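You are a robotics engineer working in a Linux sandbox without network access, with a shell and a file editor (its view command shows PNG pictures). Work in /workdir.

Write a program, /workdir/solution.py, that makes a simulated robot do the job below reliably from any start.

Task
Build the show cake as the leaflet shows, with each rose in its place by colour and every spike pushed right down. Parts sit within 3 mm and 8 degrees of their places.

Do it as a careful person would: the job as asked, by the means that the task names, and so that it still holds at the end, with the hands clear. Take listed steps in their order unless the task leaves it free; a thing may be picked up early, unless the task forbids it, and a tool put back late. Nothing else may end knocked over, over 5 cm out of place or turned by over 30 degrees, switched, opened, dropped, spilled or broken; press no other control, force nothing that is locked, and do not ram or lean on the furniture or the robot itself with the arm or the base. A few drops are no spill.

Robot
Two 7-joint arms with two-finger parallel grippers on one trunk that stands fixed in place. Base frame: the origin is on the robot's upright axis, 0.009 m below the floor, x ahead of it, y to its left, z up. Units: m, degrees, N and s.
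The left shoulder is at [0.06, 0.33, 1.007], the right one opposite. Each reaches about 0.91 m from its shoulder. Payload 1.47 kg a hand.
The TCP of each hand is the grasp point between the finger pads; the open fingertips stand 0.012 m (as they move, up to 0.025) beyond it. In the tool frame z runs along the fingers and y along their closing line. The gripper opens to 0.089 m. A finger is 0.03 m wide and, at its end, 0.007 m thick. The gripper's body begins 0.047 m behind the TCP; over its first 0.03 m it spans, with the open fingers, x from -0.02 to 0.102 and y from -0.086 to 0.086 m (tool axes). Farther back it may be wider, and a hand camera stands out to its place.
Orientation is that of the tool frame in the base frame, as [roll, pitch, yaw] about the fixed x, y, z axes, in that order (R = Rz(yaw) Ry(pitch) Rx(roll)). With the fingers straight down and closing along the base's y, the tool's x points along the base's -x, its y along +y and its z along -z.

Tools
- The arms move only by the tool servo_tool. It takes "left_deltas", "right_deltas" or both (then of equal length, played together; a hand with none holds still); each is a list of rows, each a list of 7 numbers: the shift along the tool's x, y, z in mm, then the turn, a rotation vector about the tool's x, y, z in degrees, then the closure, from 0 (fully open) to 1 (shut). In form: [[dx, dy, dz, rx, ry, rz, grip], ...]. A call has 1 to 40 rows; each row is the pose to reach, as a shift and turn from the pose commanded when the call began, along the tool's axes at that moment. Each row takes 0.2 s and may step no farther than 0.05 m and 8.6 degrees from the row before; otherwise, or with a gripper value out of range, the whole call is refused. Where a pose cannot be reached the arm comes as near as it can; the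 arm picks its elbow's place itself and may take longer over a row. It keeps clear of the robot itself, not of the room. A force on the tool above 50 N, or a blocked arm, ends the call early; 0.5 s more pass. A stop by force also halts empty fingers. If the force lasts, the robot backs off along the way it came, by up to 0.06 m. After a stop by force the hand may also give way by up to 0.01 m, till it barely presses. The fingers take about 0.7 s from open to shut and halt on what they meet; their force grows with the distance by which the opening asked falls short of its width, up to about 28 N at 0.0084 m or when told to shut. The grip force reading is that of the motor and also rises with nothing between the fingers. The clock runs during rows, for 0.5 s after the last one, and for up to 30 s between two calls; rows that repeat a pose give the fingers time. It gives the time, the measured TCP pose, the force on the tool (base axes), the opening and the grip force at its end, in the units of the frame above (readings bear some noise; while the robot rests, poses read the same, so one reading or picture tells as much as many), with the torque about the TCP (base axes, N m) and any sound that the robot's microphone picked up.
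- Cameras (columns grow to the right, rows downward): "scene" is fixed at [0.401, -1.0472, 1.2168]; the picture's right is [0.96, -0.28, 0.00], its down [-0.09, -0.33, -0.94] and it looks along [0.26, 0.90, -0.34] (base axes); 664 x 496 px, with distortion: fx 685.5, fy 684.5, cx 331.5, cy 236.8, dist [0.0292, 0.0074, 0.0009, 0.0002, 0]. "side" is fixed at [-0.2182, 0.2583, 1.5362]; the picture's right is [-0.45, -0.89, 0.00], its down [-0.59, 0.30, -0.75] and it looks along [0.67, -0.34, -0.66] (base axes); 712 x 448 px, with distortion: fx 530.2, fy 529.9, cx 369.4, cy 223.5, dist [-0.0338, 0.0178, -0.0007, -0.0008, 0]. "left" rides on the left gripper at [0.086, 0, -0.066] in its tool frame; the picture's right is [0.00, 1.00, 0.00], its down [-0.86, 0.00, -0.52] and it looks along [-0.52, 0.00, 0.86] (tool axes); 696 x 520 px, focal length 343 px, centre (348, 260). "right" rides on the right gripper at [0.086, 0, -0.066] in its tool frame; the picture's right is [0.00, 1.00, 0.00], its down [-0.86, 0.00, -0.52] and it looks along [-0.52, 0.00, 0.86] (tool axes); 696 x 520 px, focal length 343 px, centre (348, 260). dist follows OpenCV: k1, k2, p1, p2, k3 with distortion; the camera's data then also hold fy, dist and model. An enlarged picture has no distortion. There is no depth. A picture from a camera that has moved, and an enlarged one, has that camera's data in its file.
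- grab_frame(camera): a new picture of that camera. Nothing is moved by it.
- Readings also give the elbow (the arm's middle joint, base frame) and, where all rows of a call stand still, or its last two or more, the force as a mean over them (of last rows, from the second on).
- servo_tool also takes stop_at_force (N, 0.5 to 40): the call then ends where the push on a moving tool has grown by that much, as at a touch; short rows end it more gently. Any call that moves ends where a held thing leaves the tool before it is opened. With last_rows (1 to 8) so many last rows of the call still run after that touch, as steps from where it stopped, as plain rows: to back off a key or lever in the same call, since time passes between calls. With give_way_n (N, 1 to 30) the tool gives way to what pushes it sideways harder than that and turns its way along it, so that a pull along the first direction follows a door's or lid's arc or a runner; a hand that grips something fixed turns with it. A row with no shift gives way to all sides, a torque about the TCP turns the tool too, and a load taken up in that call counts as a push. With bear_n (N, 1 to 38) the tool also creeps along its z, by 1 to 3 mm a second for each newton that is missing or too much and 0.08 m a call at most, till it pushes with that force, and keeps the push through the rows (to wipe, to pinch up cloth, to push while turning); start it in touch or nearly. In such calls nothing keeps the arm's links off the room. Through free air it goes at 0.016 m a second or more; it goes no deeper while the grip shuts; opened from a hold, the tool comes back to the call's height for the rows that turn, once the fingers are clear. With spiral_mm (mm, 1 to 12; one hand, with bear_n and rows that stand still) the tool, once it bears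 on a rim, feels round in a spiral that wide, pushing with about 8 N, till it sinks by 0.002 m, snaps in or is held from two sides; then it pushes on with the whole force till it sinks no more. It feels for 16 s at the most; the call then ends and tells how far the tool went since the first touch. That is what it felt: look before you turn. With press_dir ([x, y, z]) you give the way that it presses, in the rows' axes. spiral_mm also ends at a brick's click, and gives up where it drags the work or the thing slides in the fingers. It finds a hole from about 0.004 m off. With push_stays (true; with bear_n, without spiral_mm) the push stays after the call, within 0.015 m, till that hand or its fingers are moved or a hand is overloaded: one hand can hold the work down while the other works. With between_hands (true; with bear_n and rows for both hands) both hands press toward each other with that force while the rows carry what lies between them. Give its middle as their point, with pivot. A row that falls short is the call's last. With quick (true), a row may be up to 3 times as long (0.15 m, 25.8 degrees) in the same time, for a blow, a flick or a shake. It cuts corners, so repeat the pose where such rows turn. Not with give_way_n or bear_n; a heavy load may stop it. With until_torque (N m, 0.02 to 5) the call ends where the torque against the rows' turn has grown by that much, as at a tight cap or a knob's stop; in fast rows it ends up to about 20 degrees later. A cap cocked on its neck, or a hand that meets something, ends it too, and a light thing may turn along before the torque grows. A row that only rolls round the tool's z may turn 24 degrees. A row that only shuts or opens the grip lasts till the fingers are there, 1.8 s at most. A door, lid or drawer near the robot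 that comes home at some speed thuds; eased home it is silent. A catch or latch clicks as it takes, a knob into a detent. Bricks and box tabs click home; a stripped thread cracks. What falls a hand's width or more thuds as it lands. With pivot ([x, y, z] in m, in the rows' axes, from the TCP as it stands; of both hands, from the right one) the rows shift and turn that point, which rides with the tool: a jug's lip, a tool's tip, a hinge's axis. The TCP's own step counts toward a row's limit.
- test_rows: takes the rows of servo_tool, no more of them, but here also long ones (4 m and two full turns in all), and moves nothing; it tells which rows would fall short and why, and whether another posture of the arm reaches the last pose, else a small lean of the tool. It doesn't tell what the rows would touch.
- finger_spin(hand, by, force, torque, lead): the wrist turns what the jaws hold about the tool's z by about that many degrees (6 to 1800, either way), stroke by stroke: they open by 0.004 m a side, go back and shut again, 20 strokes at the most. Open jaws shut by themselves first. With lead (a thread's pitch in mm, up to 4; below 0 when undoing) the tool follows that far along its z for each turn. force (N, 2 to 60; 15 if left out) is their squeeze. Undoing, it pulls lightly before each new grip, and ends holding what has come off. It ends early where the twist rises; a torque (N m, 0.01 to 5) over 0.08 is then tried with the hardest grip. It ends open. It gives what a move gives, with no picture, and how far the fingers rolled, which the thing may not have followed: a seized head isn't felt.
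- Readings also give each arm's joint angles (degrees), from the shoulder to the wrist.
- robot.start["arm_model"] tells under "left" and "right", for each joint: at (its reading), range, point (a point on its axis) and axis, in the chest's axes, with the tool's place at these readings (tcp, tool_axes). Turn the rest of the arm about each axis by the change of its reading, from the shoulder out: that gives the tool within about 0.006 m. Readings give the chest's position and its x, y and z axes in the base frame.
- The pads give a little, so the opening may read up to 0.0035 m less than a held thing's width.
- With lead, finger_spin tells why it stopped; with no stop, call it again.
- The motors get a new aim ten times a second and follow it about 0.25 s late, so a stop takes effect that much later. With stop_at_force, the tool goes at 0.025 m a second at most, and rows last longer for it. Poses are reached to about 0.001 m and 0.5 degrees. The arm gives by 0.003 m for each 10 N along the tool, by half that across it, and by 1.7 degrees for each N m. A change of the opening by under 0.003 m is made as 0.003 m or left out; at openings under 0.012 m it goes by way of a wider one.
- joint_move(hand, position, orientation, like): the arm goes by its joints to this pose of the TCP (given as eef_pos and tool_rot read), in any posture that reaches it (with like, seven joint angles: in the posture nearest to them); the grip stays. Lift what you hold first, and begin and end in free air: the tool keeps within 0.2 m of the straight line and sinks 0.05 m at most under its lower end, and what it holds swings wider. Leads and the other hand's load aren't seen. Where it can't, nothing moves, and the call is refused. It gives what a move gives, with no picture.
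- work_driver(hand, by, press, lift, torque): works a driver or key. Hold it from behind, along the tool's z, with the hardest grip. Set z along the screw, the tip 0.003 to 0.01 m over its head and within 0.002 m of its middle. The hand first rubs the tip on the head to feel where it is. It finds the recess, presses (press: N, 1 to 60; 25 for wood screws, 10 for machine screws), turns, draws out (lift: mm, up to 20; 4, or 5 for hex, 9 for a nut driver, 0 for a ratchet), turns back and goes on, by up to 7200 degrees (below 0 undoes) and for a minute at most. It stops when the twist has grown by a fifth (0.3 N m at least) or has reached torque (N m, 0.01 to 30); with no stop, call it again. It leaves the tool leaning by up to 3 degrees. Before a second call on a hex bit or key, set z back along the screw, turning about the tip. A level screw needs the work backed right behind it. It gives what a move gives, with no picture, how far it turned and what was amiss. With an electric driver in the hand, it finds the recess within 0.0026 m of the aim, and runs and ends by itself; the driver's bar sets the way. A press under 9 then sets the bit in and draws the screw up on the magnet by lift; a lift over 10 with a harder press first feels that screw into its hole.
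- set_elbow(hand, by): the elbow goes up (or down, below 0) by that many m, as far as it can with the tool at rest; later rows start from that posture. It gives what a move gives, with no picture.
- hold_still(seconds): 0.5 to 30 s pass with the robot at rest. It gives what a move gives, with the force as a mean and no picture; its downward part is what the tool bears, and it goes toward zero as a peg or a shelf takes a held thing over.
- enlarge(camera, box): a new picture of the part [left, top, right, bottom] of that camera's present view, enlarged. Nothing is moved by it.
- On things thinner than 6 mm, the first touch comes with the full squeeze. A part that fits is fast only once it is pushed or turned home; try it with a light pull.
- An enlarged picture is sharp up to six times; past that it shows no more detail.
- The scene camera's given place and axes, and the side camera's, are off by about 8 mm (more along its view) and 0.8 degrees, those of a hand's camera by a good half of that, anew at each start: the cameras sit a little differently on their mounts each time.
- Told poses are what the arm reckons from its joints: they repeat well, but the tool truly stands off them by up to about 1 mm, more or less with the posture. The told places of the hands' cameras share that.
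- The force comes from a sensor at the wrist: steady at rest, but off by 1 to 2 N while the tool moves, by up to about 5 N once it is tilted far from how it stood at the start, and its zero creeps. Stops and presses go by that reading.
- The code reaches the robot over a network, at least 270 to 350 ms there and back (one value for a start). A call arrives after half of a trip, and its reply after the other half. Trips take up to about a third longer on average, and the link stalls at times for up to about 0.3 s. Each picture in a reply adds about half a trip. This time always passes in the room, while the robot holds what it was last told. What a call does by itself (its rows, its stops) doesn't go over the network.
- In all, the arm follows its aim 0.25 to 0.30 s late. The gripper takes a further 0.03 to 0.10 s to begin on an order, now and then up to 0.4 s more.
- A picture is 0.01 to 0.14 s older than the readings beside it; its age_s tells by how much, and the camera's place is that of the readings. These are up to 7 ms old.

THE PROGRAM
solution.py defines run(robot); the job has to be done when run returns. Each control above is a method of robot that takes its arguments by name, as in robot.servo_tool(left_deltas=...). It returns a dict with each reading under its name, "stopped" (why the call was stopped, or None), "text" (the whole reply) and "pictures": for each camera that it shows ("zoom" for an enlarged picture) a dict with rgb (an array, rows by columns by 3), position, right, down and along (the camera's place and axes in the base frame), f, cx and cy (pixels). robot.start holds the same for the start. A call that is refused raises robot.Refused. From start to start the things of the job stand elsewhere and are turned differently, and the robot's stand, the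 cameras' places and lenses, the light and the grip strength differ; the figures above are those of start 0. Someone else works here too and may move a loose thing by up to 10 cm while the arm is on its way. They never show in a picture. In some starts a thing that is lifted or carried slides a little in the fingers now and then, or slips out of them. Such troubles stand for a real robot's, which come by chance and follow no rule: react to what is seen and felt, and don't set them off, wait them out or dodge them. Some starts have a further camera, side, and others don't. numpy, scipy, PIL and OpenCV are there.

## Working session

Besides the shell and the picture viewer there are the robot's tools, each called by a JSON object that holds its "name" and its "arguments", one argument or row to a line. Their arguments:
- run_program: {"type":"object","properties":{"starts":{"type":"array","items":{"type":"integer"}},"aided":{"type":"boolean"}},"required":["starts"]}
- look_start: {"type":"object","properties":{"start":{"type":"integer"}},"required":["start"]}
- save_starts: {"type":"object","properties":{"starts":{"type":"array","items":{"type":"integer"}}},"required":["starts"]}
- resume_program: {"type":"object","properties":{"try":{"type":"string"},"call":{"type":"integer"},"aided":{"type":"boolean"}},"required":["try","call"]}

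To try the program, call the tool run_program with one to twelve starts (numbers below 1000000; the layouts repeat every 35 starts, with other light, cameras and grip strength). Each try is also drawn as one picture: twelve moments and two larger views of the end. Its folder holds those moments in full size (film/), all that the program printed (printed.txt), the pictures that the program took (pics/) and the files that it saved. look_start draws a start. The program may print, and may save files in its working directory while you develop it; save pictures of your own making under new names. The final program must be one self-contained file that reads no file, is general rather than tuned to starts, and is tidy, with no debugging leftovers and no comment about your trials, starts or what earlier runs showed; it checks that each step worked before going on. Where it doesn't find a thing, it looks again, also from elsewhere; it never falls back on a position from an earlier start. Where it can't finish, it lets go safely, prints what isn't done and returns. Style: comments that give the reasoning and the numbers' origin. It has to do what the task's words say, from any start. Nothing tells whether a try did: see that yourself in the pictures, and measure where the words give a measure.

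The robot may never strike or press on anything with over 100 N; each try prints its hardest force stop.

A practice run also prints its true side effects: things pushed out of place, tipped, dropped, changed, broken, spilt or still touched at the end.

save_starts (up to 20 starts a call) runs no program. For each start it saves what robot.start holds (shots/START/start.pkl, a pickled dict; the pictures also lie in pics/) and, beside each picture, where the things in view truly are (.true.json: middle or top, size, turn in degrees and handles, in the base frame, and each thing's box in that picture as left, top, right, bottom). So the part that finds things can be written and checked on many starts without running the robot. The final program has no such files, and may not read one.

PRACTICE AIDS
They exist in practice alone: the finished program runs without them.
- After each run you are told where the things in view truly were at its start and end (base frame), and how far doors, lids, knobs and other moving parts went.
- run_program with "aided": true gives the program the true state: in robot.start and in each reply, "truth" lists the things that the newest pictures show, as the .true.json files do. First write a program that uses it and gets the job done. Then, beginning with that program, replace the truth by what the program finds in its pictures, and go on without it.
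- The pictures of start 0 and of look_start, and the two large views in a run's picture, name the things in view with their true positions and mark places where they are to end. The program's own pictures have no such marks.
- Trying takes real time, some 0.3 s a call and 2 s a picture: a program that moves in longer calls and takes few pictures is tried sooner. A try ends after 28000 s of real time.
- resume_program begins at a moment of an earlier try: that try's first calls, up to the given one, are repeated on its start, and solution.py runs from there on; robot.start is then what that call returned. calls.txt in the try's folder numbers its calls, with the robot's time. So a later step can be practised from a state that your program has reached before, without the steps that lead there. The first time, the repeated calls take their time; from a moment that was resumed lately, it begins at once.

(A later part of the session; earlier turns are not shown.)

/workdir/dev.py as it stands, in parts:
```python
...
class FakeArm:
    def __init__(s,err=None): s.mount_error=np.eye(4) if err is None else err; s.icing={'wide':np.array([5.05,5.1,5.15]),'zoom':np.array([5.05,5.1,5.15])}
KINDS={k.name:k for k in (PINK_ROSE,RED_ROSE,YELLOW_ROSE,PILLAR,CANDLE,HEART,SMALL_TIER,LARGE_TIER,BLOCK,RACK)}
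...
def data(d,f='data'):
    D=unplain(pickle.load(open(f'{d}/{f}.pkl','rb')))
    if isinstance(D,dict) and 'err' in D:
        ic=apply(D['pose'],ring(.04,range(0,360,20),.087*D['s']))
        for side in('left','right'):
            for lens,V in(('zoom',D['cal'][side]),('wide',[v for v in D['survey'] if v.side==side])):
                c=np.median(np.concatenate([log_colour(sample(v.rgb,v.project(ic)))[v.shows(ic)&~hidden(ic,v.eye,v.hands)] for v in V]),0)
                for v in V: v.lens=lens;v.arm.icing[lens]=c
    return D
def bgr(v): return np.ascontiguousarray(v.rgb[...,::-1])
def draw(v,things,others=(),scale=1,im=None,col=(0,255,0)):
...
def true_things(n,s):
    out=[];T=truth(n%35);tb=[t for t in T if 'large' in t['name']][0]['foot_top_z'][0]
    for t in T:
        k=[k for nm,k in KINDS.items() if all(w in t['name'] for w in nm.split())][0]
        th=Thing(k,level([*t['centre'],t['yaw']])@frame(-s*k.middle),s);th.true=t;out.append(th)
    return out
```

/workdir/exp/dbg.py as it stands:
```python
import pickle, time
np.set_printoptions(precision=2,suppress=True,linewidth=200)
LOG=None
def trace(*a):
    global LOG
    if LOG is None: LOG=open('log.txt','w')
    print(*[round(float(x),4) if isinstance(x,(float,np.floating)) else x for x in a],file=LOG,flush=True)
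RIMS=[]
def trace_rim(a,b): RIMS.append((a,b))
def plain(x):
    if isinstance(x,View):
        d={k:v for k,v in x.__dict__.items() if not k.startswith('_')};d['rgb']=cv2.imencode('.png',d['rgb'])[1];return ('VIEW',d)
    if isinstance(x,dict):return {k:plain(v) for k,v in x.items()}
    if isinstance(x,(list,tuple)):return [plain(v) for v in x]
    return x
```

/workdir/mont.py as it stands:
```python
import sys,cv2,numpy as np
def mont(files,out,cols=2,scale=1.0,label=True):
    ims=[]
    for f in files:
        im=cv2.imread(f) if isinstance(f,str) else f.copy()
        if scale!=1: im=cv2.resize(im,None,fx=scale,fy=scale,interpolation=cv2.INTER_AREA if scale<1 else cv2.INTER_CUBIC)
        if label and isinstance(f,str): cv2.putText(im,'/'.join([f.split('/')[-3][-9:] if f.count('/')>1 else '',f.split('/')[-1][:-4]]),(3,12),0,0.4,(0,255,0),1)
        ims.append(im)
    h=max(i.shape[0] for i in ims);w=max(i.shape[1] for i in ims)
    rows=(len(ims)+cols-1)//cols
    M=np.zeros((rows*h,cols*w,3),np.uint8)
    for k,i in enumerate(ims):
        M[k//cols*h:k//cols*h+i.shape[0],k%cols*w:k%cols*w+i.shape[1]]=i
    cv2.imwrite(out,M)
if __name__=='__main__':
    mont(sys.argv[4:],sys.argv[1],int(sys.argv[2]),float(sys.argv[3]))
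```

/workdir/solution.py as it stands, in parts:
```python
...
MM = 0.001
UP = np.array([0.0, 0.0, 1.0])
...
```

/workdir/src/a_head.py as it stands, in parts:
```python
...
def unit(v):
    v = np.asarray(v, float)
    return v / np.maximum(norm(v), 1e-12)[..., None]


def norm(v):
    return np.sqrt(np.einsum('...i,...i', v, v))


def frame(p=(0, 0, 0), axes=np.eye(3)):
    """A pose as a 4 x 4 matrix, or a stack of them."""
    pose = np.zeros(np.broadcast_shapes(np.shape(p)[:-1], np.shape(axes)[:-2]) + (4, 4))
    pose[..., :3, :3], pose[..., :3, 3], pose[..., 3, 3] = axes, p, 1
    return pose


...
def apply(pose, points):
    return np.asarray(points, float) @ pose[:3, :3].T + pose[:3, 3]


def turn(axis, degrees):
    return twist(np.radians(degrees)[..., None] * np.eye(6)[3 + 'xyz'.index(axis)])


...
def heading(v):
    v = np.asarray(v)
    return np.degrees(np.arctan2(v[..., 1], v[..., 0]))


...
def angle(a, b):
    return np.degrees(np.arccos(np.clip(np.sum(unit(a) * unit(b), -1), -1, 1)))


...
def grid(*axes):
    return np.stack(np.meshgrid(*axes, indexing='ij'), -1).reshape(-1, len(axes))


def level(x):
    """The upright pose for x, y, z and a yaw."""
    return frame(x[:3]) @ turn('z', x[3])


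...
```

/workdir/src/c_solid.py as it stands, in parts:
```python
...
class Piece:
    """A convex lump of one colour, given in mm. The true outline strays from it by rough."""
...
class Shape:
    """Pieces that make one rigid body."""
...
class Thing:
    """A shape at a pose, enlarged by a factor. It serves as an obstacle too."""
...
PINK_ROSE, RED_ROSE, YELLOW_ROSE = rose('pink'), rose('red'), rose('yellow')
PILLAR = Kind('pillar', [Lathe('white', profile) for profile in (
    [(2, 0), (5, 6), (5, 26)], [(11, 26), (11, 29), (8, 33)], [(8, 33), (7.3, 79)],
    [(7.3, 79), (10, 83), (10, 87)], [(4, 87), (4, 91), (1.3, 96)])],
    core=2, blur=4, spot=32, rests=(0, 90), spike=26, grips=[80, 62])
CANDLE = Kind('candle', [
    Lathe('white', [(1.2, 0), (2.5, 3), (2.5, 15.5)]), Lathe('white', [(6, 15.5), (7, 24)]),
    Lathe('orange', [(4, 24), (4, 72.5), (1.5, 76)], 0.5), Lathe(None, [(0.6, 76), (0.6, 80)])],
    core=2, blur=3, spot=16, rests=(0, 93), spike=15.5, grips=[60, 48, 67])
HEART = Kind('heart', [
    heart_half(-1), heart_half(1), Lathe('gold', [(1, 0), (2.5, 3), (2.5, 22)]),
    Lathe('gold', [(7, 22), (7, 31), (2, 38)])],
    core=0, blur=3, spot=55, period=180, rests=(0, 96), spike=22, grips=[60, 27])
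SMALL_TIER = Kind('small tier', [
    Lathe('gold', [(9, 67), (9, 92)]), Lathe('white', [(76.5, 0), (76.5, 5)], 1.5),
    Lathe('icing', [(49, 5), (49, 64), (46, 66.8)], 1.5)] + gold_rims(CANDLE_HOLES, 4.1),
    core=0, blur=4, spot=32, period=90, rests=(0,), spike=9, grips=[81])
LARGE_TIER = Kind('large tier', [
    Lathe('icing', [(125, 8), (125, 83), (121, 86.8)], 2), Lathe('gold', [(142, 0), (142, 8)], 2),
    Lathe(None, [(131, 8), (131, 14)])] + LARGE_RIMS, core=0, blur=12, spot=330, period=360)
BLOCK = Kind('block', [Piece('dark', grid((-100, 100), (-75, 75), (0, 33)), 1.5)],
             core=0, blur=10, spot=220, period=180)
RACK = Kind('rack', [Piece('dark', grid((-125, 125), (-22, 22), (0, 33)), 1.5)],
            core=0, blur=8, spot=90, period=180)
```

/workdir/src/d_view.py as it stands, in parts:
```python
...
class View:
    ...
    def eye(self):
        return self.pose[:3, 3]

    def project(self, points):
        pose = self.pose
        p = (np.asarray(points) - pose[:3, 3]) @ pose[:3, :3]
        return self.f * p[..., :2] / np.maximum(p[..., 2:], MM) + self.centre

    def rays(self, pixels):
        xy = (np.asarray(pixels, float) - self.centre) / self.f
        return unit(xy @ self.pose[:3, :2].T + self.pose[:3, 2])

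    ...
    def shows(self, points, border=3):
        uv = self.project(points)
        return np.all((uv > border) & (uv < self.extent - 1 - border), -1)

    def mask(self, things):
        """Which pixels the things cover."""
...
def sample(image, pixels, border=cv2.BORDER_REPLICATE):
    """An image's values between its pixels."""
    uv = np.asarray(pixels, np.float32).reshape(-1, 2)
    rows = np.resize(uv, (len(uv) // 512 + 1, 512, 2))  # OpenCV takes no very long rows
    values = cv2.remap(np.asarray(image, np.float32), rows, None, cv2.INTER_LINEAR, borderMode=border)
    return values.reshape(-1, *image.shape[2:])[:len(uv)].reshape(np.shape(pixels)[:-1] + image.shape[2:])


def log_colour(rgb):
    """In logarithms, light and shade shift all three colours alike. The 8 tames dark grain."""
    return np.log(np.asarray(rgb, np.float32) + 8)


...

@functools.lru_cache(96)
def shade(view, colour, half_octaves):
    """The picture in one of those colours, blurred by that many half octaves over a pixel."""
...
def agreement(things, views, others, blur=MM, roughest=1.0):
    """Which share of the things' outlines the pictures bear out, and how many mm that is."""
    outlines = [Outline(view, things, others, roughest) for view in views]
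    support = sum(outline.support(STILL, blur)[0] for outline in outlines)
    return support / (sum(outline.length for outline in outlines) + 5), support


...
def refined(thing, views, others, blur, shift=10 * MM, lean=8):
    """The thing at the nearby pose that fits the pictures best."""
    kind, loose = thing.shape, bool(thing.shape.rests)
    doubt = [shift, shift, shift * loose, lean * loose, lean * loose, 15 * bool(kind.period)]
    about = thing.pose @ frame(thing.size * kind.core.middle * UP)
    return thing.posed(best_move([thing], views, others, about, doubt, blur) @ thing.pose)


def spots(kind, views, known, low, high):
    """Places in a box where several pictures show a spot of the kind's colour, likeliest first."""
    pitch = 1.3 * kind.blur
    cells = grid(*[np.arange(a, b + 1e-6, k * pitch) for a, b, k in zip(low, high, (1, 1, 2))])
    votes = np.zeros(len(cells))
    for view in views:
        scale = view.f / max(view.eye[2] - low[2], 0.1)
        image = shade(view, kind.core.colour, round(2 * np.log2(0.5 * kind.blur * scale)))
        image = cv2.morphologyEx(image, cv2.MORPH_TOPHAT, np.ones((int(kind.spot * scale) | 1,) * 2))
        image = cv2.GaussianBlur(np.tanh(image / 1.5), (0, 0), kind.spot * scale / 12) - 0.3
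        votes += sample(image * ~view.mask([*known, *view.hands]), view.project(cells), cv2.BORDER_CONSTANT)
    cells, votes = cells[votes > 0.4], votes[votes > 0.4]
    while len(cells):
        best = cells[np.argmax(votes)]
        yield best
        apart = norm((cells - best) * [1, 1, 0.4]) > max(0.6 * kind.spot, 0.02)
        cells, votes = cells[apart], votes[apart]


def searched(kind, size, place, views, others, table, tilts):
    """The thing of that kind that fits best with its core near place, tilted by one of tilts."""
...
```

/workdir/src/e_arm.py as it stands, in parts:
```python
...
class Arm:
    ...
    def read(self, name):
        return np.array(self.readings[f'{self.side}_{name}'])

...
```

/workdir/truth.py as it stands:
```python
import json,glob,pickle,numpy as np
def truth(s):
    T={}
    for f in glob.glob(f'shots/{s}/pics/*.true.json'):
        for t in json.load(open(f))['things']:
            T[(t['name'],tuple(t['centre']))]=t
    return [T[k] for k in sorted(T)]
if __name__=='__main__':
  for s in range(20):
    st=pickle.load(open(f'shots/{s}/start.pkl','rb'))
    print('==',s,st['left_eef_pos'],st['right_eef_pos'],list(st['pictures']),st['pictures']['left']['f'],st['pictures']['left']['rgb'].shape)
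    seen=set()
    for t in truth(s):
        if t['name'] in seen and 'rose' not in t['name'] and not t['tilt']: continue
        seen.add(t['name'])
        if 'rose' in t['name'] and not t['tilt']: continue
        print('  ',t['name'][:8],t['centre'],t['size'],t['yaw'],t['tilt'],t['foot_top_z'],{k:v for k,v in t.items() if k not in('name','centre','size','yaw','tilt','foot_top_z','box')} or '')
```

View /workdir/v/a.png

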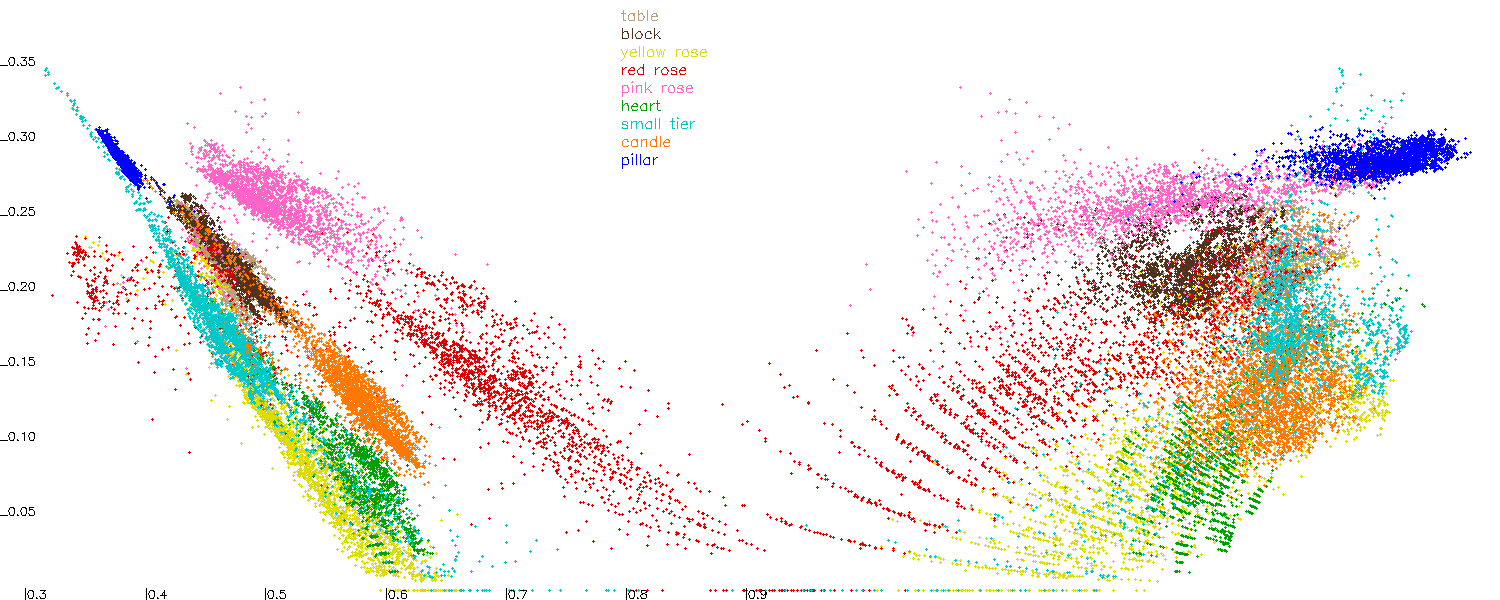

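```bash
cd /workdir && cat > rep.py <<'E'
def rep(f,a,b,cnt=1):
    s=open(f).read(); assert s.count(a)>=1,('missing',a[:60]); assert cnt!=1 or s.count(a)==1,('many',a[:60]); open(f,'w').write(s.replace(a,b))
def between(f,a,b,new):
    s=open(f).read(); i=s.index(a); j=s.index(b,i+1) if b else len(s); open(f,'w').write(s[:i]+new+s[j:])
E
python3 - <<'E'
from rep import *
f='src/d_view.py'
between(f,'def log_colour','@functools.lru_cache(96)','''# How much a pixel is of each colour: the least of some measures of its shares of red,
# green and blue and of its brightness, all taken against the icing's to undo the
# camera's cast. Each measure is about 0 for the backgrounds and 2 for the colour itself.
COLOURS = {
    'rosy': lambda r, g, b, bright: [(0.315 - g) / 0.03, (r - 0.38) / 0.04, 0 * r + 2.5],
    'gold': lambda r, g, b, bright: [(0.28 - b) / 0.04, (g - 0.27) / 0.015],
    'orange': lambda r, g, b, bright: [(r - 0.47) / 0.04, (0.37 - g) / 0.03, (g - 0.22) / 0.03],
    'green': lambda r, g, b, bright: [(g - 0.35) / 0.04, (g - r + 0.09) / 0.07],
    'icing': lambda r, g, b, bright: [(b - r + 0.1) / 0.04, 0 * r + 2],
    'white': lambda r, g, b, bright: [(0.065 - np.hypot(r - 0.375, b - 0.285)) / 0.022,
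                                      (bright - 0.2) / 0.12],
    'rim': lambda r, g, b, bright: [-np.log(2 * b * bright + 0.02) / 0.3, 0 * r + 6],
    'dark': lambda r, g, b, bright: [np.log(0.6 / bright) / 0.22, (r - g - 0.04) / 0.035],
}


def shares(rgb, icing):
    """The shares of red, green and blue, and the brightness. The 2 tames dark grain."""
    even = (np.asarray(rgb, np.float32) + 2) / icing
    return *np.moveaxis(even / even.sum(-1, keepdims=True), -1, 0), even.mean(-1)


@functools.lru_cache(32)
def sharp_shade(view, colour):
    rgb = cv2.GaussianBlur(view.rgb.astype(np.float32), (0, 0), 0.7)
    measures = COLOURS[colour](*shares(rgb, view.arm.icing[view.lens]))
    return np.maximum(np.min(measures, 0), 0).astype(np.float32)


''')
between(f,"    votes = np.zeros(len(cells))","    while len(cells)",'''    votes = np.zeros((len(cells), 2))
    for view in views:
        scale = view.f / max(view.eye[2] - low[2], 0.1)
        image = shade(view, kind.core.colour, round(2 * np.log2(0.4 * kind.blur * scale)))
        image = cv2.morphologyEx(image, cv2.MORPH_TOPHAT, np.ones((int(1.2 * kind.spot * scale) | 1,) * 2))
        image = cv2.GaussianBlur(np.tanh(image), (0, 0), kind.spot * scale / 10)
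        free = ~view.mask([*known, *view.hands])
        votes += sample(np.dstack([image * free, free]), view.project(cells), cv2.BORDER_CONSTANT)
    votes = votes[:, 0] / (votes[:, 1] + 1)  # a single picture can give a half at the most
    cells, votes = cells[votes > 0.3], votes[votes > 0.3]
''')
rep('dev.py',"log_colour(sample(v.rgb,v.project(ic)))","sample(v.rgb,v.project(ic))")
rep('dev.py',"np.array([5.05,5.1,5.15])","np.array([150.,162,165])",2)
E
cat > src/g_leaflet.py <<'E'
def textured_points(views):
    """Points in space that two pictures show alike."""
    sift, matcher = cv2.SIFT_create(1500), cv2.BFMatcher()
    features = []
    for view in views:
        keys, codes = sift.detectAndCompute(view.rgb[..., 1], np.uint8(~view.mask(view.hands)))
        if len(keys) > 1:
            features.append((view.eye, view.rays([key.pt for key in keys]), codes))
    points = []
    for (eye_a, rays_a, codes_a), (eye_b, rays_b, codes_b) in itertools.combinations(features, 2):
        if norm(eye_a - eye_b) > 0.45:
            continue
        for best, second in matcher.knnMatch(codes_a, codes_b, 2):
            a, b = rays_a[best.queryIdx], rays_b[best.trainIdx]
            if best.distance < 0.8 * second.distance and angle(a, b) > 8:
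                s, t = np.linalg.lstsq(np.c_[a, -b], eye_b - eye_a, rcond=None)[0]
                if min(s, t) > 0.15 and norm(eye_a + s * a - eye_b - t * b) < 4 * MM:
                    points.append(eye_a + s * a)
    return np.reshape(points, (-1, 3))


E
cat > /tmp/t.py <<'E'
from dev import *
for n in (1,2,4,6,8,9,11,13,17,18,19):
    D=data(f'runs/008_start{n}');s=D['s'];tb=D['pose'][2,3];V=D['survey'];t0=time.time()
    P=textured_points(V)-tb*UP;P=P[(P[:,2]>.01)&(P[:,2]<.3)&(P[:,1]<.4)]
    rng=np.random.default_rng(0);best=P[:0]
    for _ in range(3000):
        a,b,c=P[rng.integers(len(P),size=3)];nn=unit(np.cross(b-a,c-a))
        if not .2<abs(nn[2])<.8: continue
        i=abs((P-a)@nn)<.004
        if i.sum()>len(best): best=P[i]
    m=best.mean(0);nn=np.linalg.svd(best-m)[2][2];nn*=np.sign(nn[2]);x=unit(np.cross(UP,nn))
    print(n,len(P),len(best),m,'az',round(heading(nn)),'lean',round(90-angle(nn,UP),1),np.percentile((best-m)@x,[0,2,98,100]),np.percentile(best[:,2],[0,100]),round(s,2),round(time.time()-t0,1))
E
python3 -c "exec(open('/tmp/t.py').read())"
```

```text
1 609 498 [ 0.85 -0.13  0.1 ] az -170 lean 29.9 [-0.22 -0.21  0.17  0.19] [0.01 0.24] 0.93 0.8
2 595 471 [ 0.83 -0.49  0.1 ] az 179 lean 29.3 [-0.22 -0.2   0.14  0.18] [0.01 0.25] 0.97 0.8
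4 653 516 [ 0.83 -0.26  0.11] az -169 lean 29.7 [-0.6  -0.18  0.2   0.3 ] [0.01 0.25] 1.0 0.8
6 154 50 [ 0.93 -0.35  0.1 ] az -168 lean 26.9 [-0.28 -0.28  0.14  0.14] [0.02 0.17] 1.01 0.8
8 443 351 [ 0.91 -0.3   0.09] az -163 lean 30.0 [-0.22 -0.22  0.19  0.21] [0.01 0.23] 0.98 0.8
9 531 435 [ 0.88 -0.29  0.1 ] az -176 lean 30.3 [-0.19 -0.18  0.2   0.25] [0.01 0.26] 1.04 0.8
11 852 649 [ 0.85 -0.22  0.11] az 179 lean 30.3 [-0.19 -0.17  0.22  0.25] [0.01 0.27] 0.98 0.9
13 558 460 [ 0.73 -0.48  0.12] az 172 lean 29.8 [-0.2  -0.19  0.16  0.19] [0.01 0.25] 1.06 0.7
17 360 315 [ 0.73 -0.52  0.14] az 164 lean 29.8 [-0.18 -0.16  0.2   0.25] [0.02 0.27] 1.03 0.7
18 438 336 [ 0.94 -0.25  0.11] az -173 lean 30.0 [-0.22 -0.19  0.15  0.18] [0.01 0.22] 0.94 0.7
19 817 730 [ 0.71 -0.47  0.15] az 174 lean 30.1 [-0.45 -0.2   0.17  0.19] [0.01 0.26] 0.97 0.9
```

```bash
cd /workdir && cat >> src/g_leaflet.py <<'E'
def find_leaflet(views, table):
    """The leaflet on its stand: 0.43 m wide, 0.28 m high, leaning back by 30 degrees."""
    points = textured_points(views) - table * UP
    points = points[(points[:, 2] > 0.01) & (points[:, 2] < 0.28)]
    best = (0, None, None)
    for azimuth in range(120, 240):
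        local = apply(turn('z', -azimuth), points)
        feet = local[:, 0] + local[:, 2] * np.tan(np.radians(30))
        # High points count most: nothing else on the table is that tall.
        votes = np.clip(1 - ((feet - feet[:, None]) / 0.008) ** 2, 0, 1) @ local[:, 2]
        if votes.max(initial=0) > best[0]:
            foot = feet[np.argmax(votes)]
            best = (votes.max(), turn('z', azimuth) @ frame((foot, 0, table)), local[abs(feet - foot) < 0.008, 1])
    votes, pose, across = best
    if votes < 1.5:  # some 15 points
        return None
    left, right = np.percentile(across, [3, 97]) / MM
    unseen = max(430 - (right - left), 20)
    side = [(4, 0), (-158, 280), (-220, 280), (-220, 0)]
    corners = [(x, y, z) for x, z in side for y in (left - unseen, right + unseen)]
    return Thing(Shape([Piece(None, corners)]), pose)


E
cat > /tmp/t.py <<'E'
from dev import *
ims=[]
for n in map(int,sys.argv[1:]):
    D=data(f'runs/008_start{n}');s=D['s'];tb=D['pose'][2,3];V=D['survey'];t0=time.time()
    known=[Thing(LARGE_TIER,D['pose'],s),find_leaflet(V,tb)];TT=true_things(n,s);line=[]
    for kind,cnt,z in((BLOCK,3,(.02,.02)),(RACK,5,(.02,.02)),(SMALL_TIER,4,(.08,.08)),(PILLAR,10,(.06,.08)),(HEART,3,(.06,.08)),(CANDLE,8,(.055,.075)),(RED_ROSE,7,(.012,.05)),(YELLOW_ROSE,3,(.012,.05))):
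        good=[];bad=[0];got=[]
        for i,p in enumerate(itertools.islice(spots(kind,V,[k for k in known if k.shape not in(BLOCK,RACK) or kind is RACK],[.15,-.85,tb+z[0]],[.9,.62,tb+z[1]]),cnt)):
            W=[v for v in V if v.shows(p,10)]
            c=searched(kind,s,p,W,known,tb,kind.rests if 'rose' in kind.name else [0])
            if not c: continue
            th=refined(c[0],W,known,kind.blur);q,l=agreement([th],W,known)
            e=min([norm(th.middle-t.middle) for t in TT if t.shape.core.colour==kind.core.colour and t.shape.spike==kind.spike]+[.999])
            if kind is BLOCK: e=norm(th.middle-np.mean([t.middle for t in TT if t.shape is CANDLE],0))-.1
            if kind is RACK: e=norm(th.middle-np.mean([t.middle for t in TT if t.shape in(PILLAR,HEART)],0))-.05
            if e<.015: good.append('%d'%(100*q));got.append(th);last=i
            else: bad.append(q)
        known+=got
        line.append('%s %s(%d)#%d'%(kind.name[:3],','.join(good),100*max(bad),last))
    print(n,' | '.join(line),round(time.time()-t0))
    ims+=[draw(V[i],known,known,1.3) for i in(3,9)]
mont(ims[:4],'v/a.png',2)
E
export PYTHONPATH=/workdir; python3 /tmp/t.py 6 2 13 1 4 8 9 11 17 18 19
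```

```text
Traceback (most recent call last):
  File "/tmp/t.py", line 1, in <module>
    from dev import *
  File "/workdir/dev.py", line 2, in <module>
    for _f in sorted(glob.glob('/workdir/src/[a-z]_*.py')): exec(compile(open(_f).read(),_f,'exec'))
                                                            ~~~~^^^^^^^^^^^^^^^^^^^^^^^^^^^^^^^^^^^^
  File "/workdir/src/a_head.py", line 5, in <module>
    import cv2
ModuleNotFoundError: No module named 'cv2'
```

View /workdir/v/a.png

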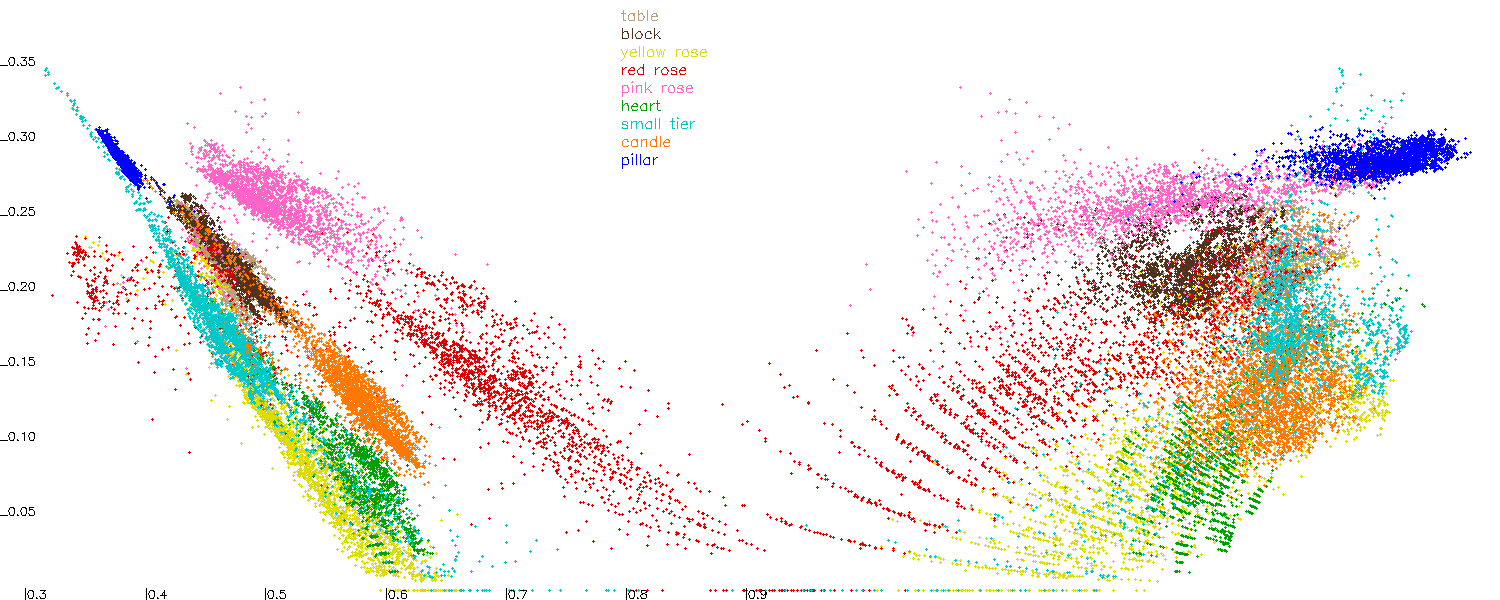

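```bash
cd /workdir && cp /tmp/t.py t.py && python3 t.py 6 2 13 1 4 8 9 11 17 18 19
```

```text
6 blo 27,30(29)#1 | rac 37,37,37,22(10)#4 | sma 45(9)#1 | pil 49,60,61,67,49,54,60(43)#6 | hea 50(24)#0 | can 45,48,51,38(28)#3 | red 42,33,47,47,26,38(0)#6 | yel 60(50)#0 22
2 blo 28,21(20)#1 | rac 31,53,54(27)#2 | sma 76(15)#1 | pil 86,76,89,91,91,83,84(51)#9 | hea 79(39)#1 | can 68,66,73,67(14)#3 | red 73,59,56,0,64(0)#6 | yel 77(31)#0 16
13 blo 28,35(32)#1 | rac 29,23,24,46,25(0)#4 | sma 63(13)#1 | pil 68,66,74,83(35)#3 | hea 71(22)#0 | can 62,45,59,60(24)#3 | red 59,57,56,82(44)#5 | yel 77(23)#1 16
1 blo 38(18)#0 | rac 46,46,46(34)#2 | sma (14)#2 | pil 87,80,83,80(36)#3 | hea (24)#3 | can 64,69,67,73(27)#3 | red 61,64,58,54,55(0)#6 | yel 64(35)#0 17
4 blo 25,31(28)#1 | rac 49,49,49(28)#3 | sma 77(14)#0 | pil 91,89,90,91,91,89,90(34)#7 | hea 82(18)#1 | can 62,65,59,57,52,65(11)#7 | red 69,59,67,72,63(0)#6 | yel 59(33)#0 18
8 blo 20,20,21(0)#2 | rac 32,52,52,51(21)#4 | sma 69(15)#0 | pil 76,77,78,83(52)#3 | hea 81(18)#2 | can 72,76,74,71(17)#3 | red 64,89,61,79,57(0)#5 | yel 76(8)#0 19
9 blo 29,20(39)#1 | rac 27,27,50,27(13)#3 | sma 74(14)#1 | pil 91,90,86,86,86(60)#6 | hea 89(30)#1 | can 78,73,76,74(34)#3 | red 65,60,80,49(0)#3 | yel 68(17)#0 16
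11 blo 30,30(36)#2 | rac 53,28,52,51(20)#4 | sma 58(15)#3 | pil 86,84,75,80,86,86,74,80,86(0)#8 | hea (22)#8 | can 59,58,57,59(27)#3 | red 56,62,66,54,46,52,59(0)#6 | yel 72(12)#0 22
17 blo 31,35(29)#2 | rac 47,47,47(35)#3 | sma (11)#3 | pil 89,89,90,89(44)#3 | hea 76(22)#0 | can 70,71,69,67(11)#3 | red 71,62,70,64(0)#3 | yel (11)#3 14
18 blo 39,41(34)#1 | rac 30,43,43(23)#2 | sma 62(12)#1 | pil 85,85,84,83,83(34)#4 | hea 81(20)#0 | can 57,62,63,52,26,52(21)#5 | red 58,54,59,65,51(9)#5 | yel 66(17)#0 16
19 blo 22(35)#0 | rac 52,54,54,54(16)#4 | sma 76(15)#3 | pil 91,90,89,89(57)#3 | hea 85(20)#0 | can 62,63,59,58(24)#3 | red 61,62,67,66(0)#3 | yel (64)#3 14
```

```bash
cd /workdir && cat > t2.py <<'E'
from dev import *
from scipy.optimize import minimize
for n in (2,13,4,9,19):
    D=data(f'runs/008_start{n}');s=D['s'];tb=D['pose'][2,3];V=D['survey'];TT=true_things(n,s)
    for ks,x0 in(((CANDLE,),[-95,95,-150,15,32]),((PILLAR,HEART),[-122,122,-21,21,32])):
        cd=[t for t in TT if t.shape in ks];m=np.mean([t.middle for t in cd],0);P=level([*m[:2],tb,cd[0].true['yaw']])
        W=[v for v in V if v.shows(m,20)]
        def sc(x,b): return agreement([Thing(Shape([Piece('dark',grid(x[:2],x[2:4],(0,x[4])))]),P,s)],W,[],b)[0]
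        x=np.array(x0,float)
        for st in(3,1,.5):
            for i in range(5):
                c=[x+np.eye(5)[i]*st*k for k in range(-4,5)];x=c[np.argmax([sc(y,max(st,1)*MM) for y in c])]
        print(n,x,round(sc(x,.002),2),end=' | ')
    print()
ims=[]
for n,k in((1,HEART),(17,YELLOW_ROSE)):
    D=data(f'runs/008_start{n}');ims+=[bgr(v) for v in D['survey']]
mont(ims,'v/a.png',5,.5)
E
python3 t2.py
```

```text
2 [-106.   105.  -139.5   32.    32.5] 0.63 | 2 [-127.   124.5  -27.    29.    33. ] 0.63 | 
13 [-107.   105.  -143.    24.    34.5] 0.54 | 13 [-124.   125.5  -28.    28.5   33.5] 0.61 | 
4 [-103.5  105.5 -141.    30.5   33.5] 0.58 | 4 [-126.5  126.   -28.    29.5   30.5] 0.66 | 
9 [-105.   105.  -142.    30.5   32. ] 0.69 | 9 [-127.   126.   -29.    31.5   28.5] 0.64 | 
19 [-106.   105.5 -140.5   14.    32. ] 0.51 | 19 [-123.5  127.5  -26.5   29.    32.5] 0.69 | 
```

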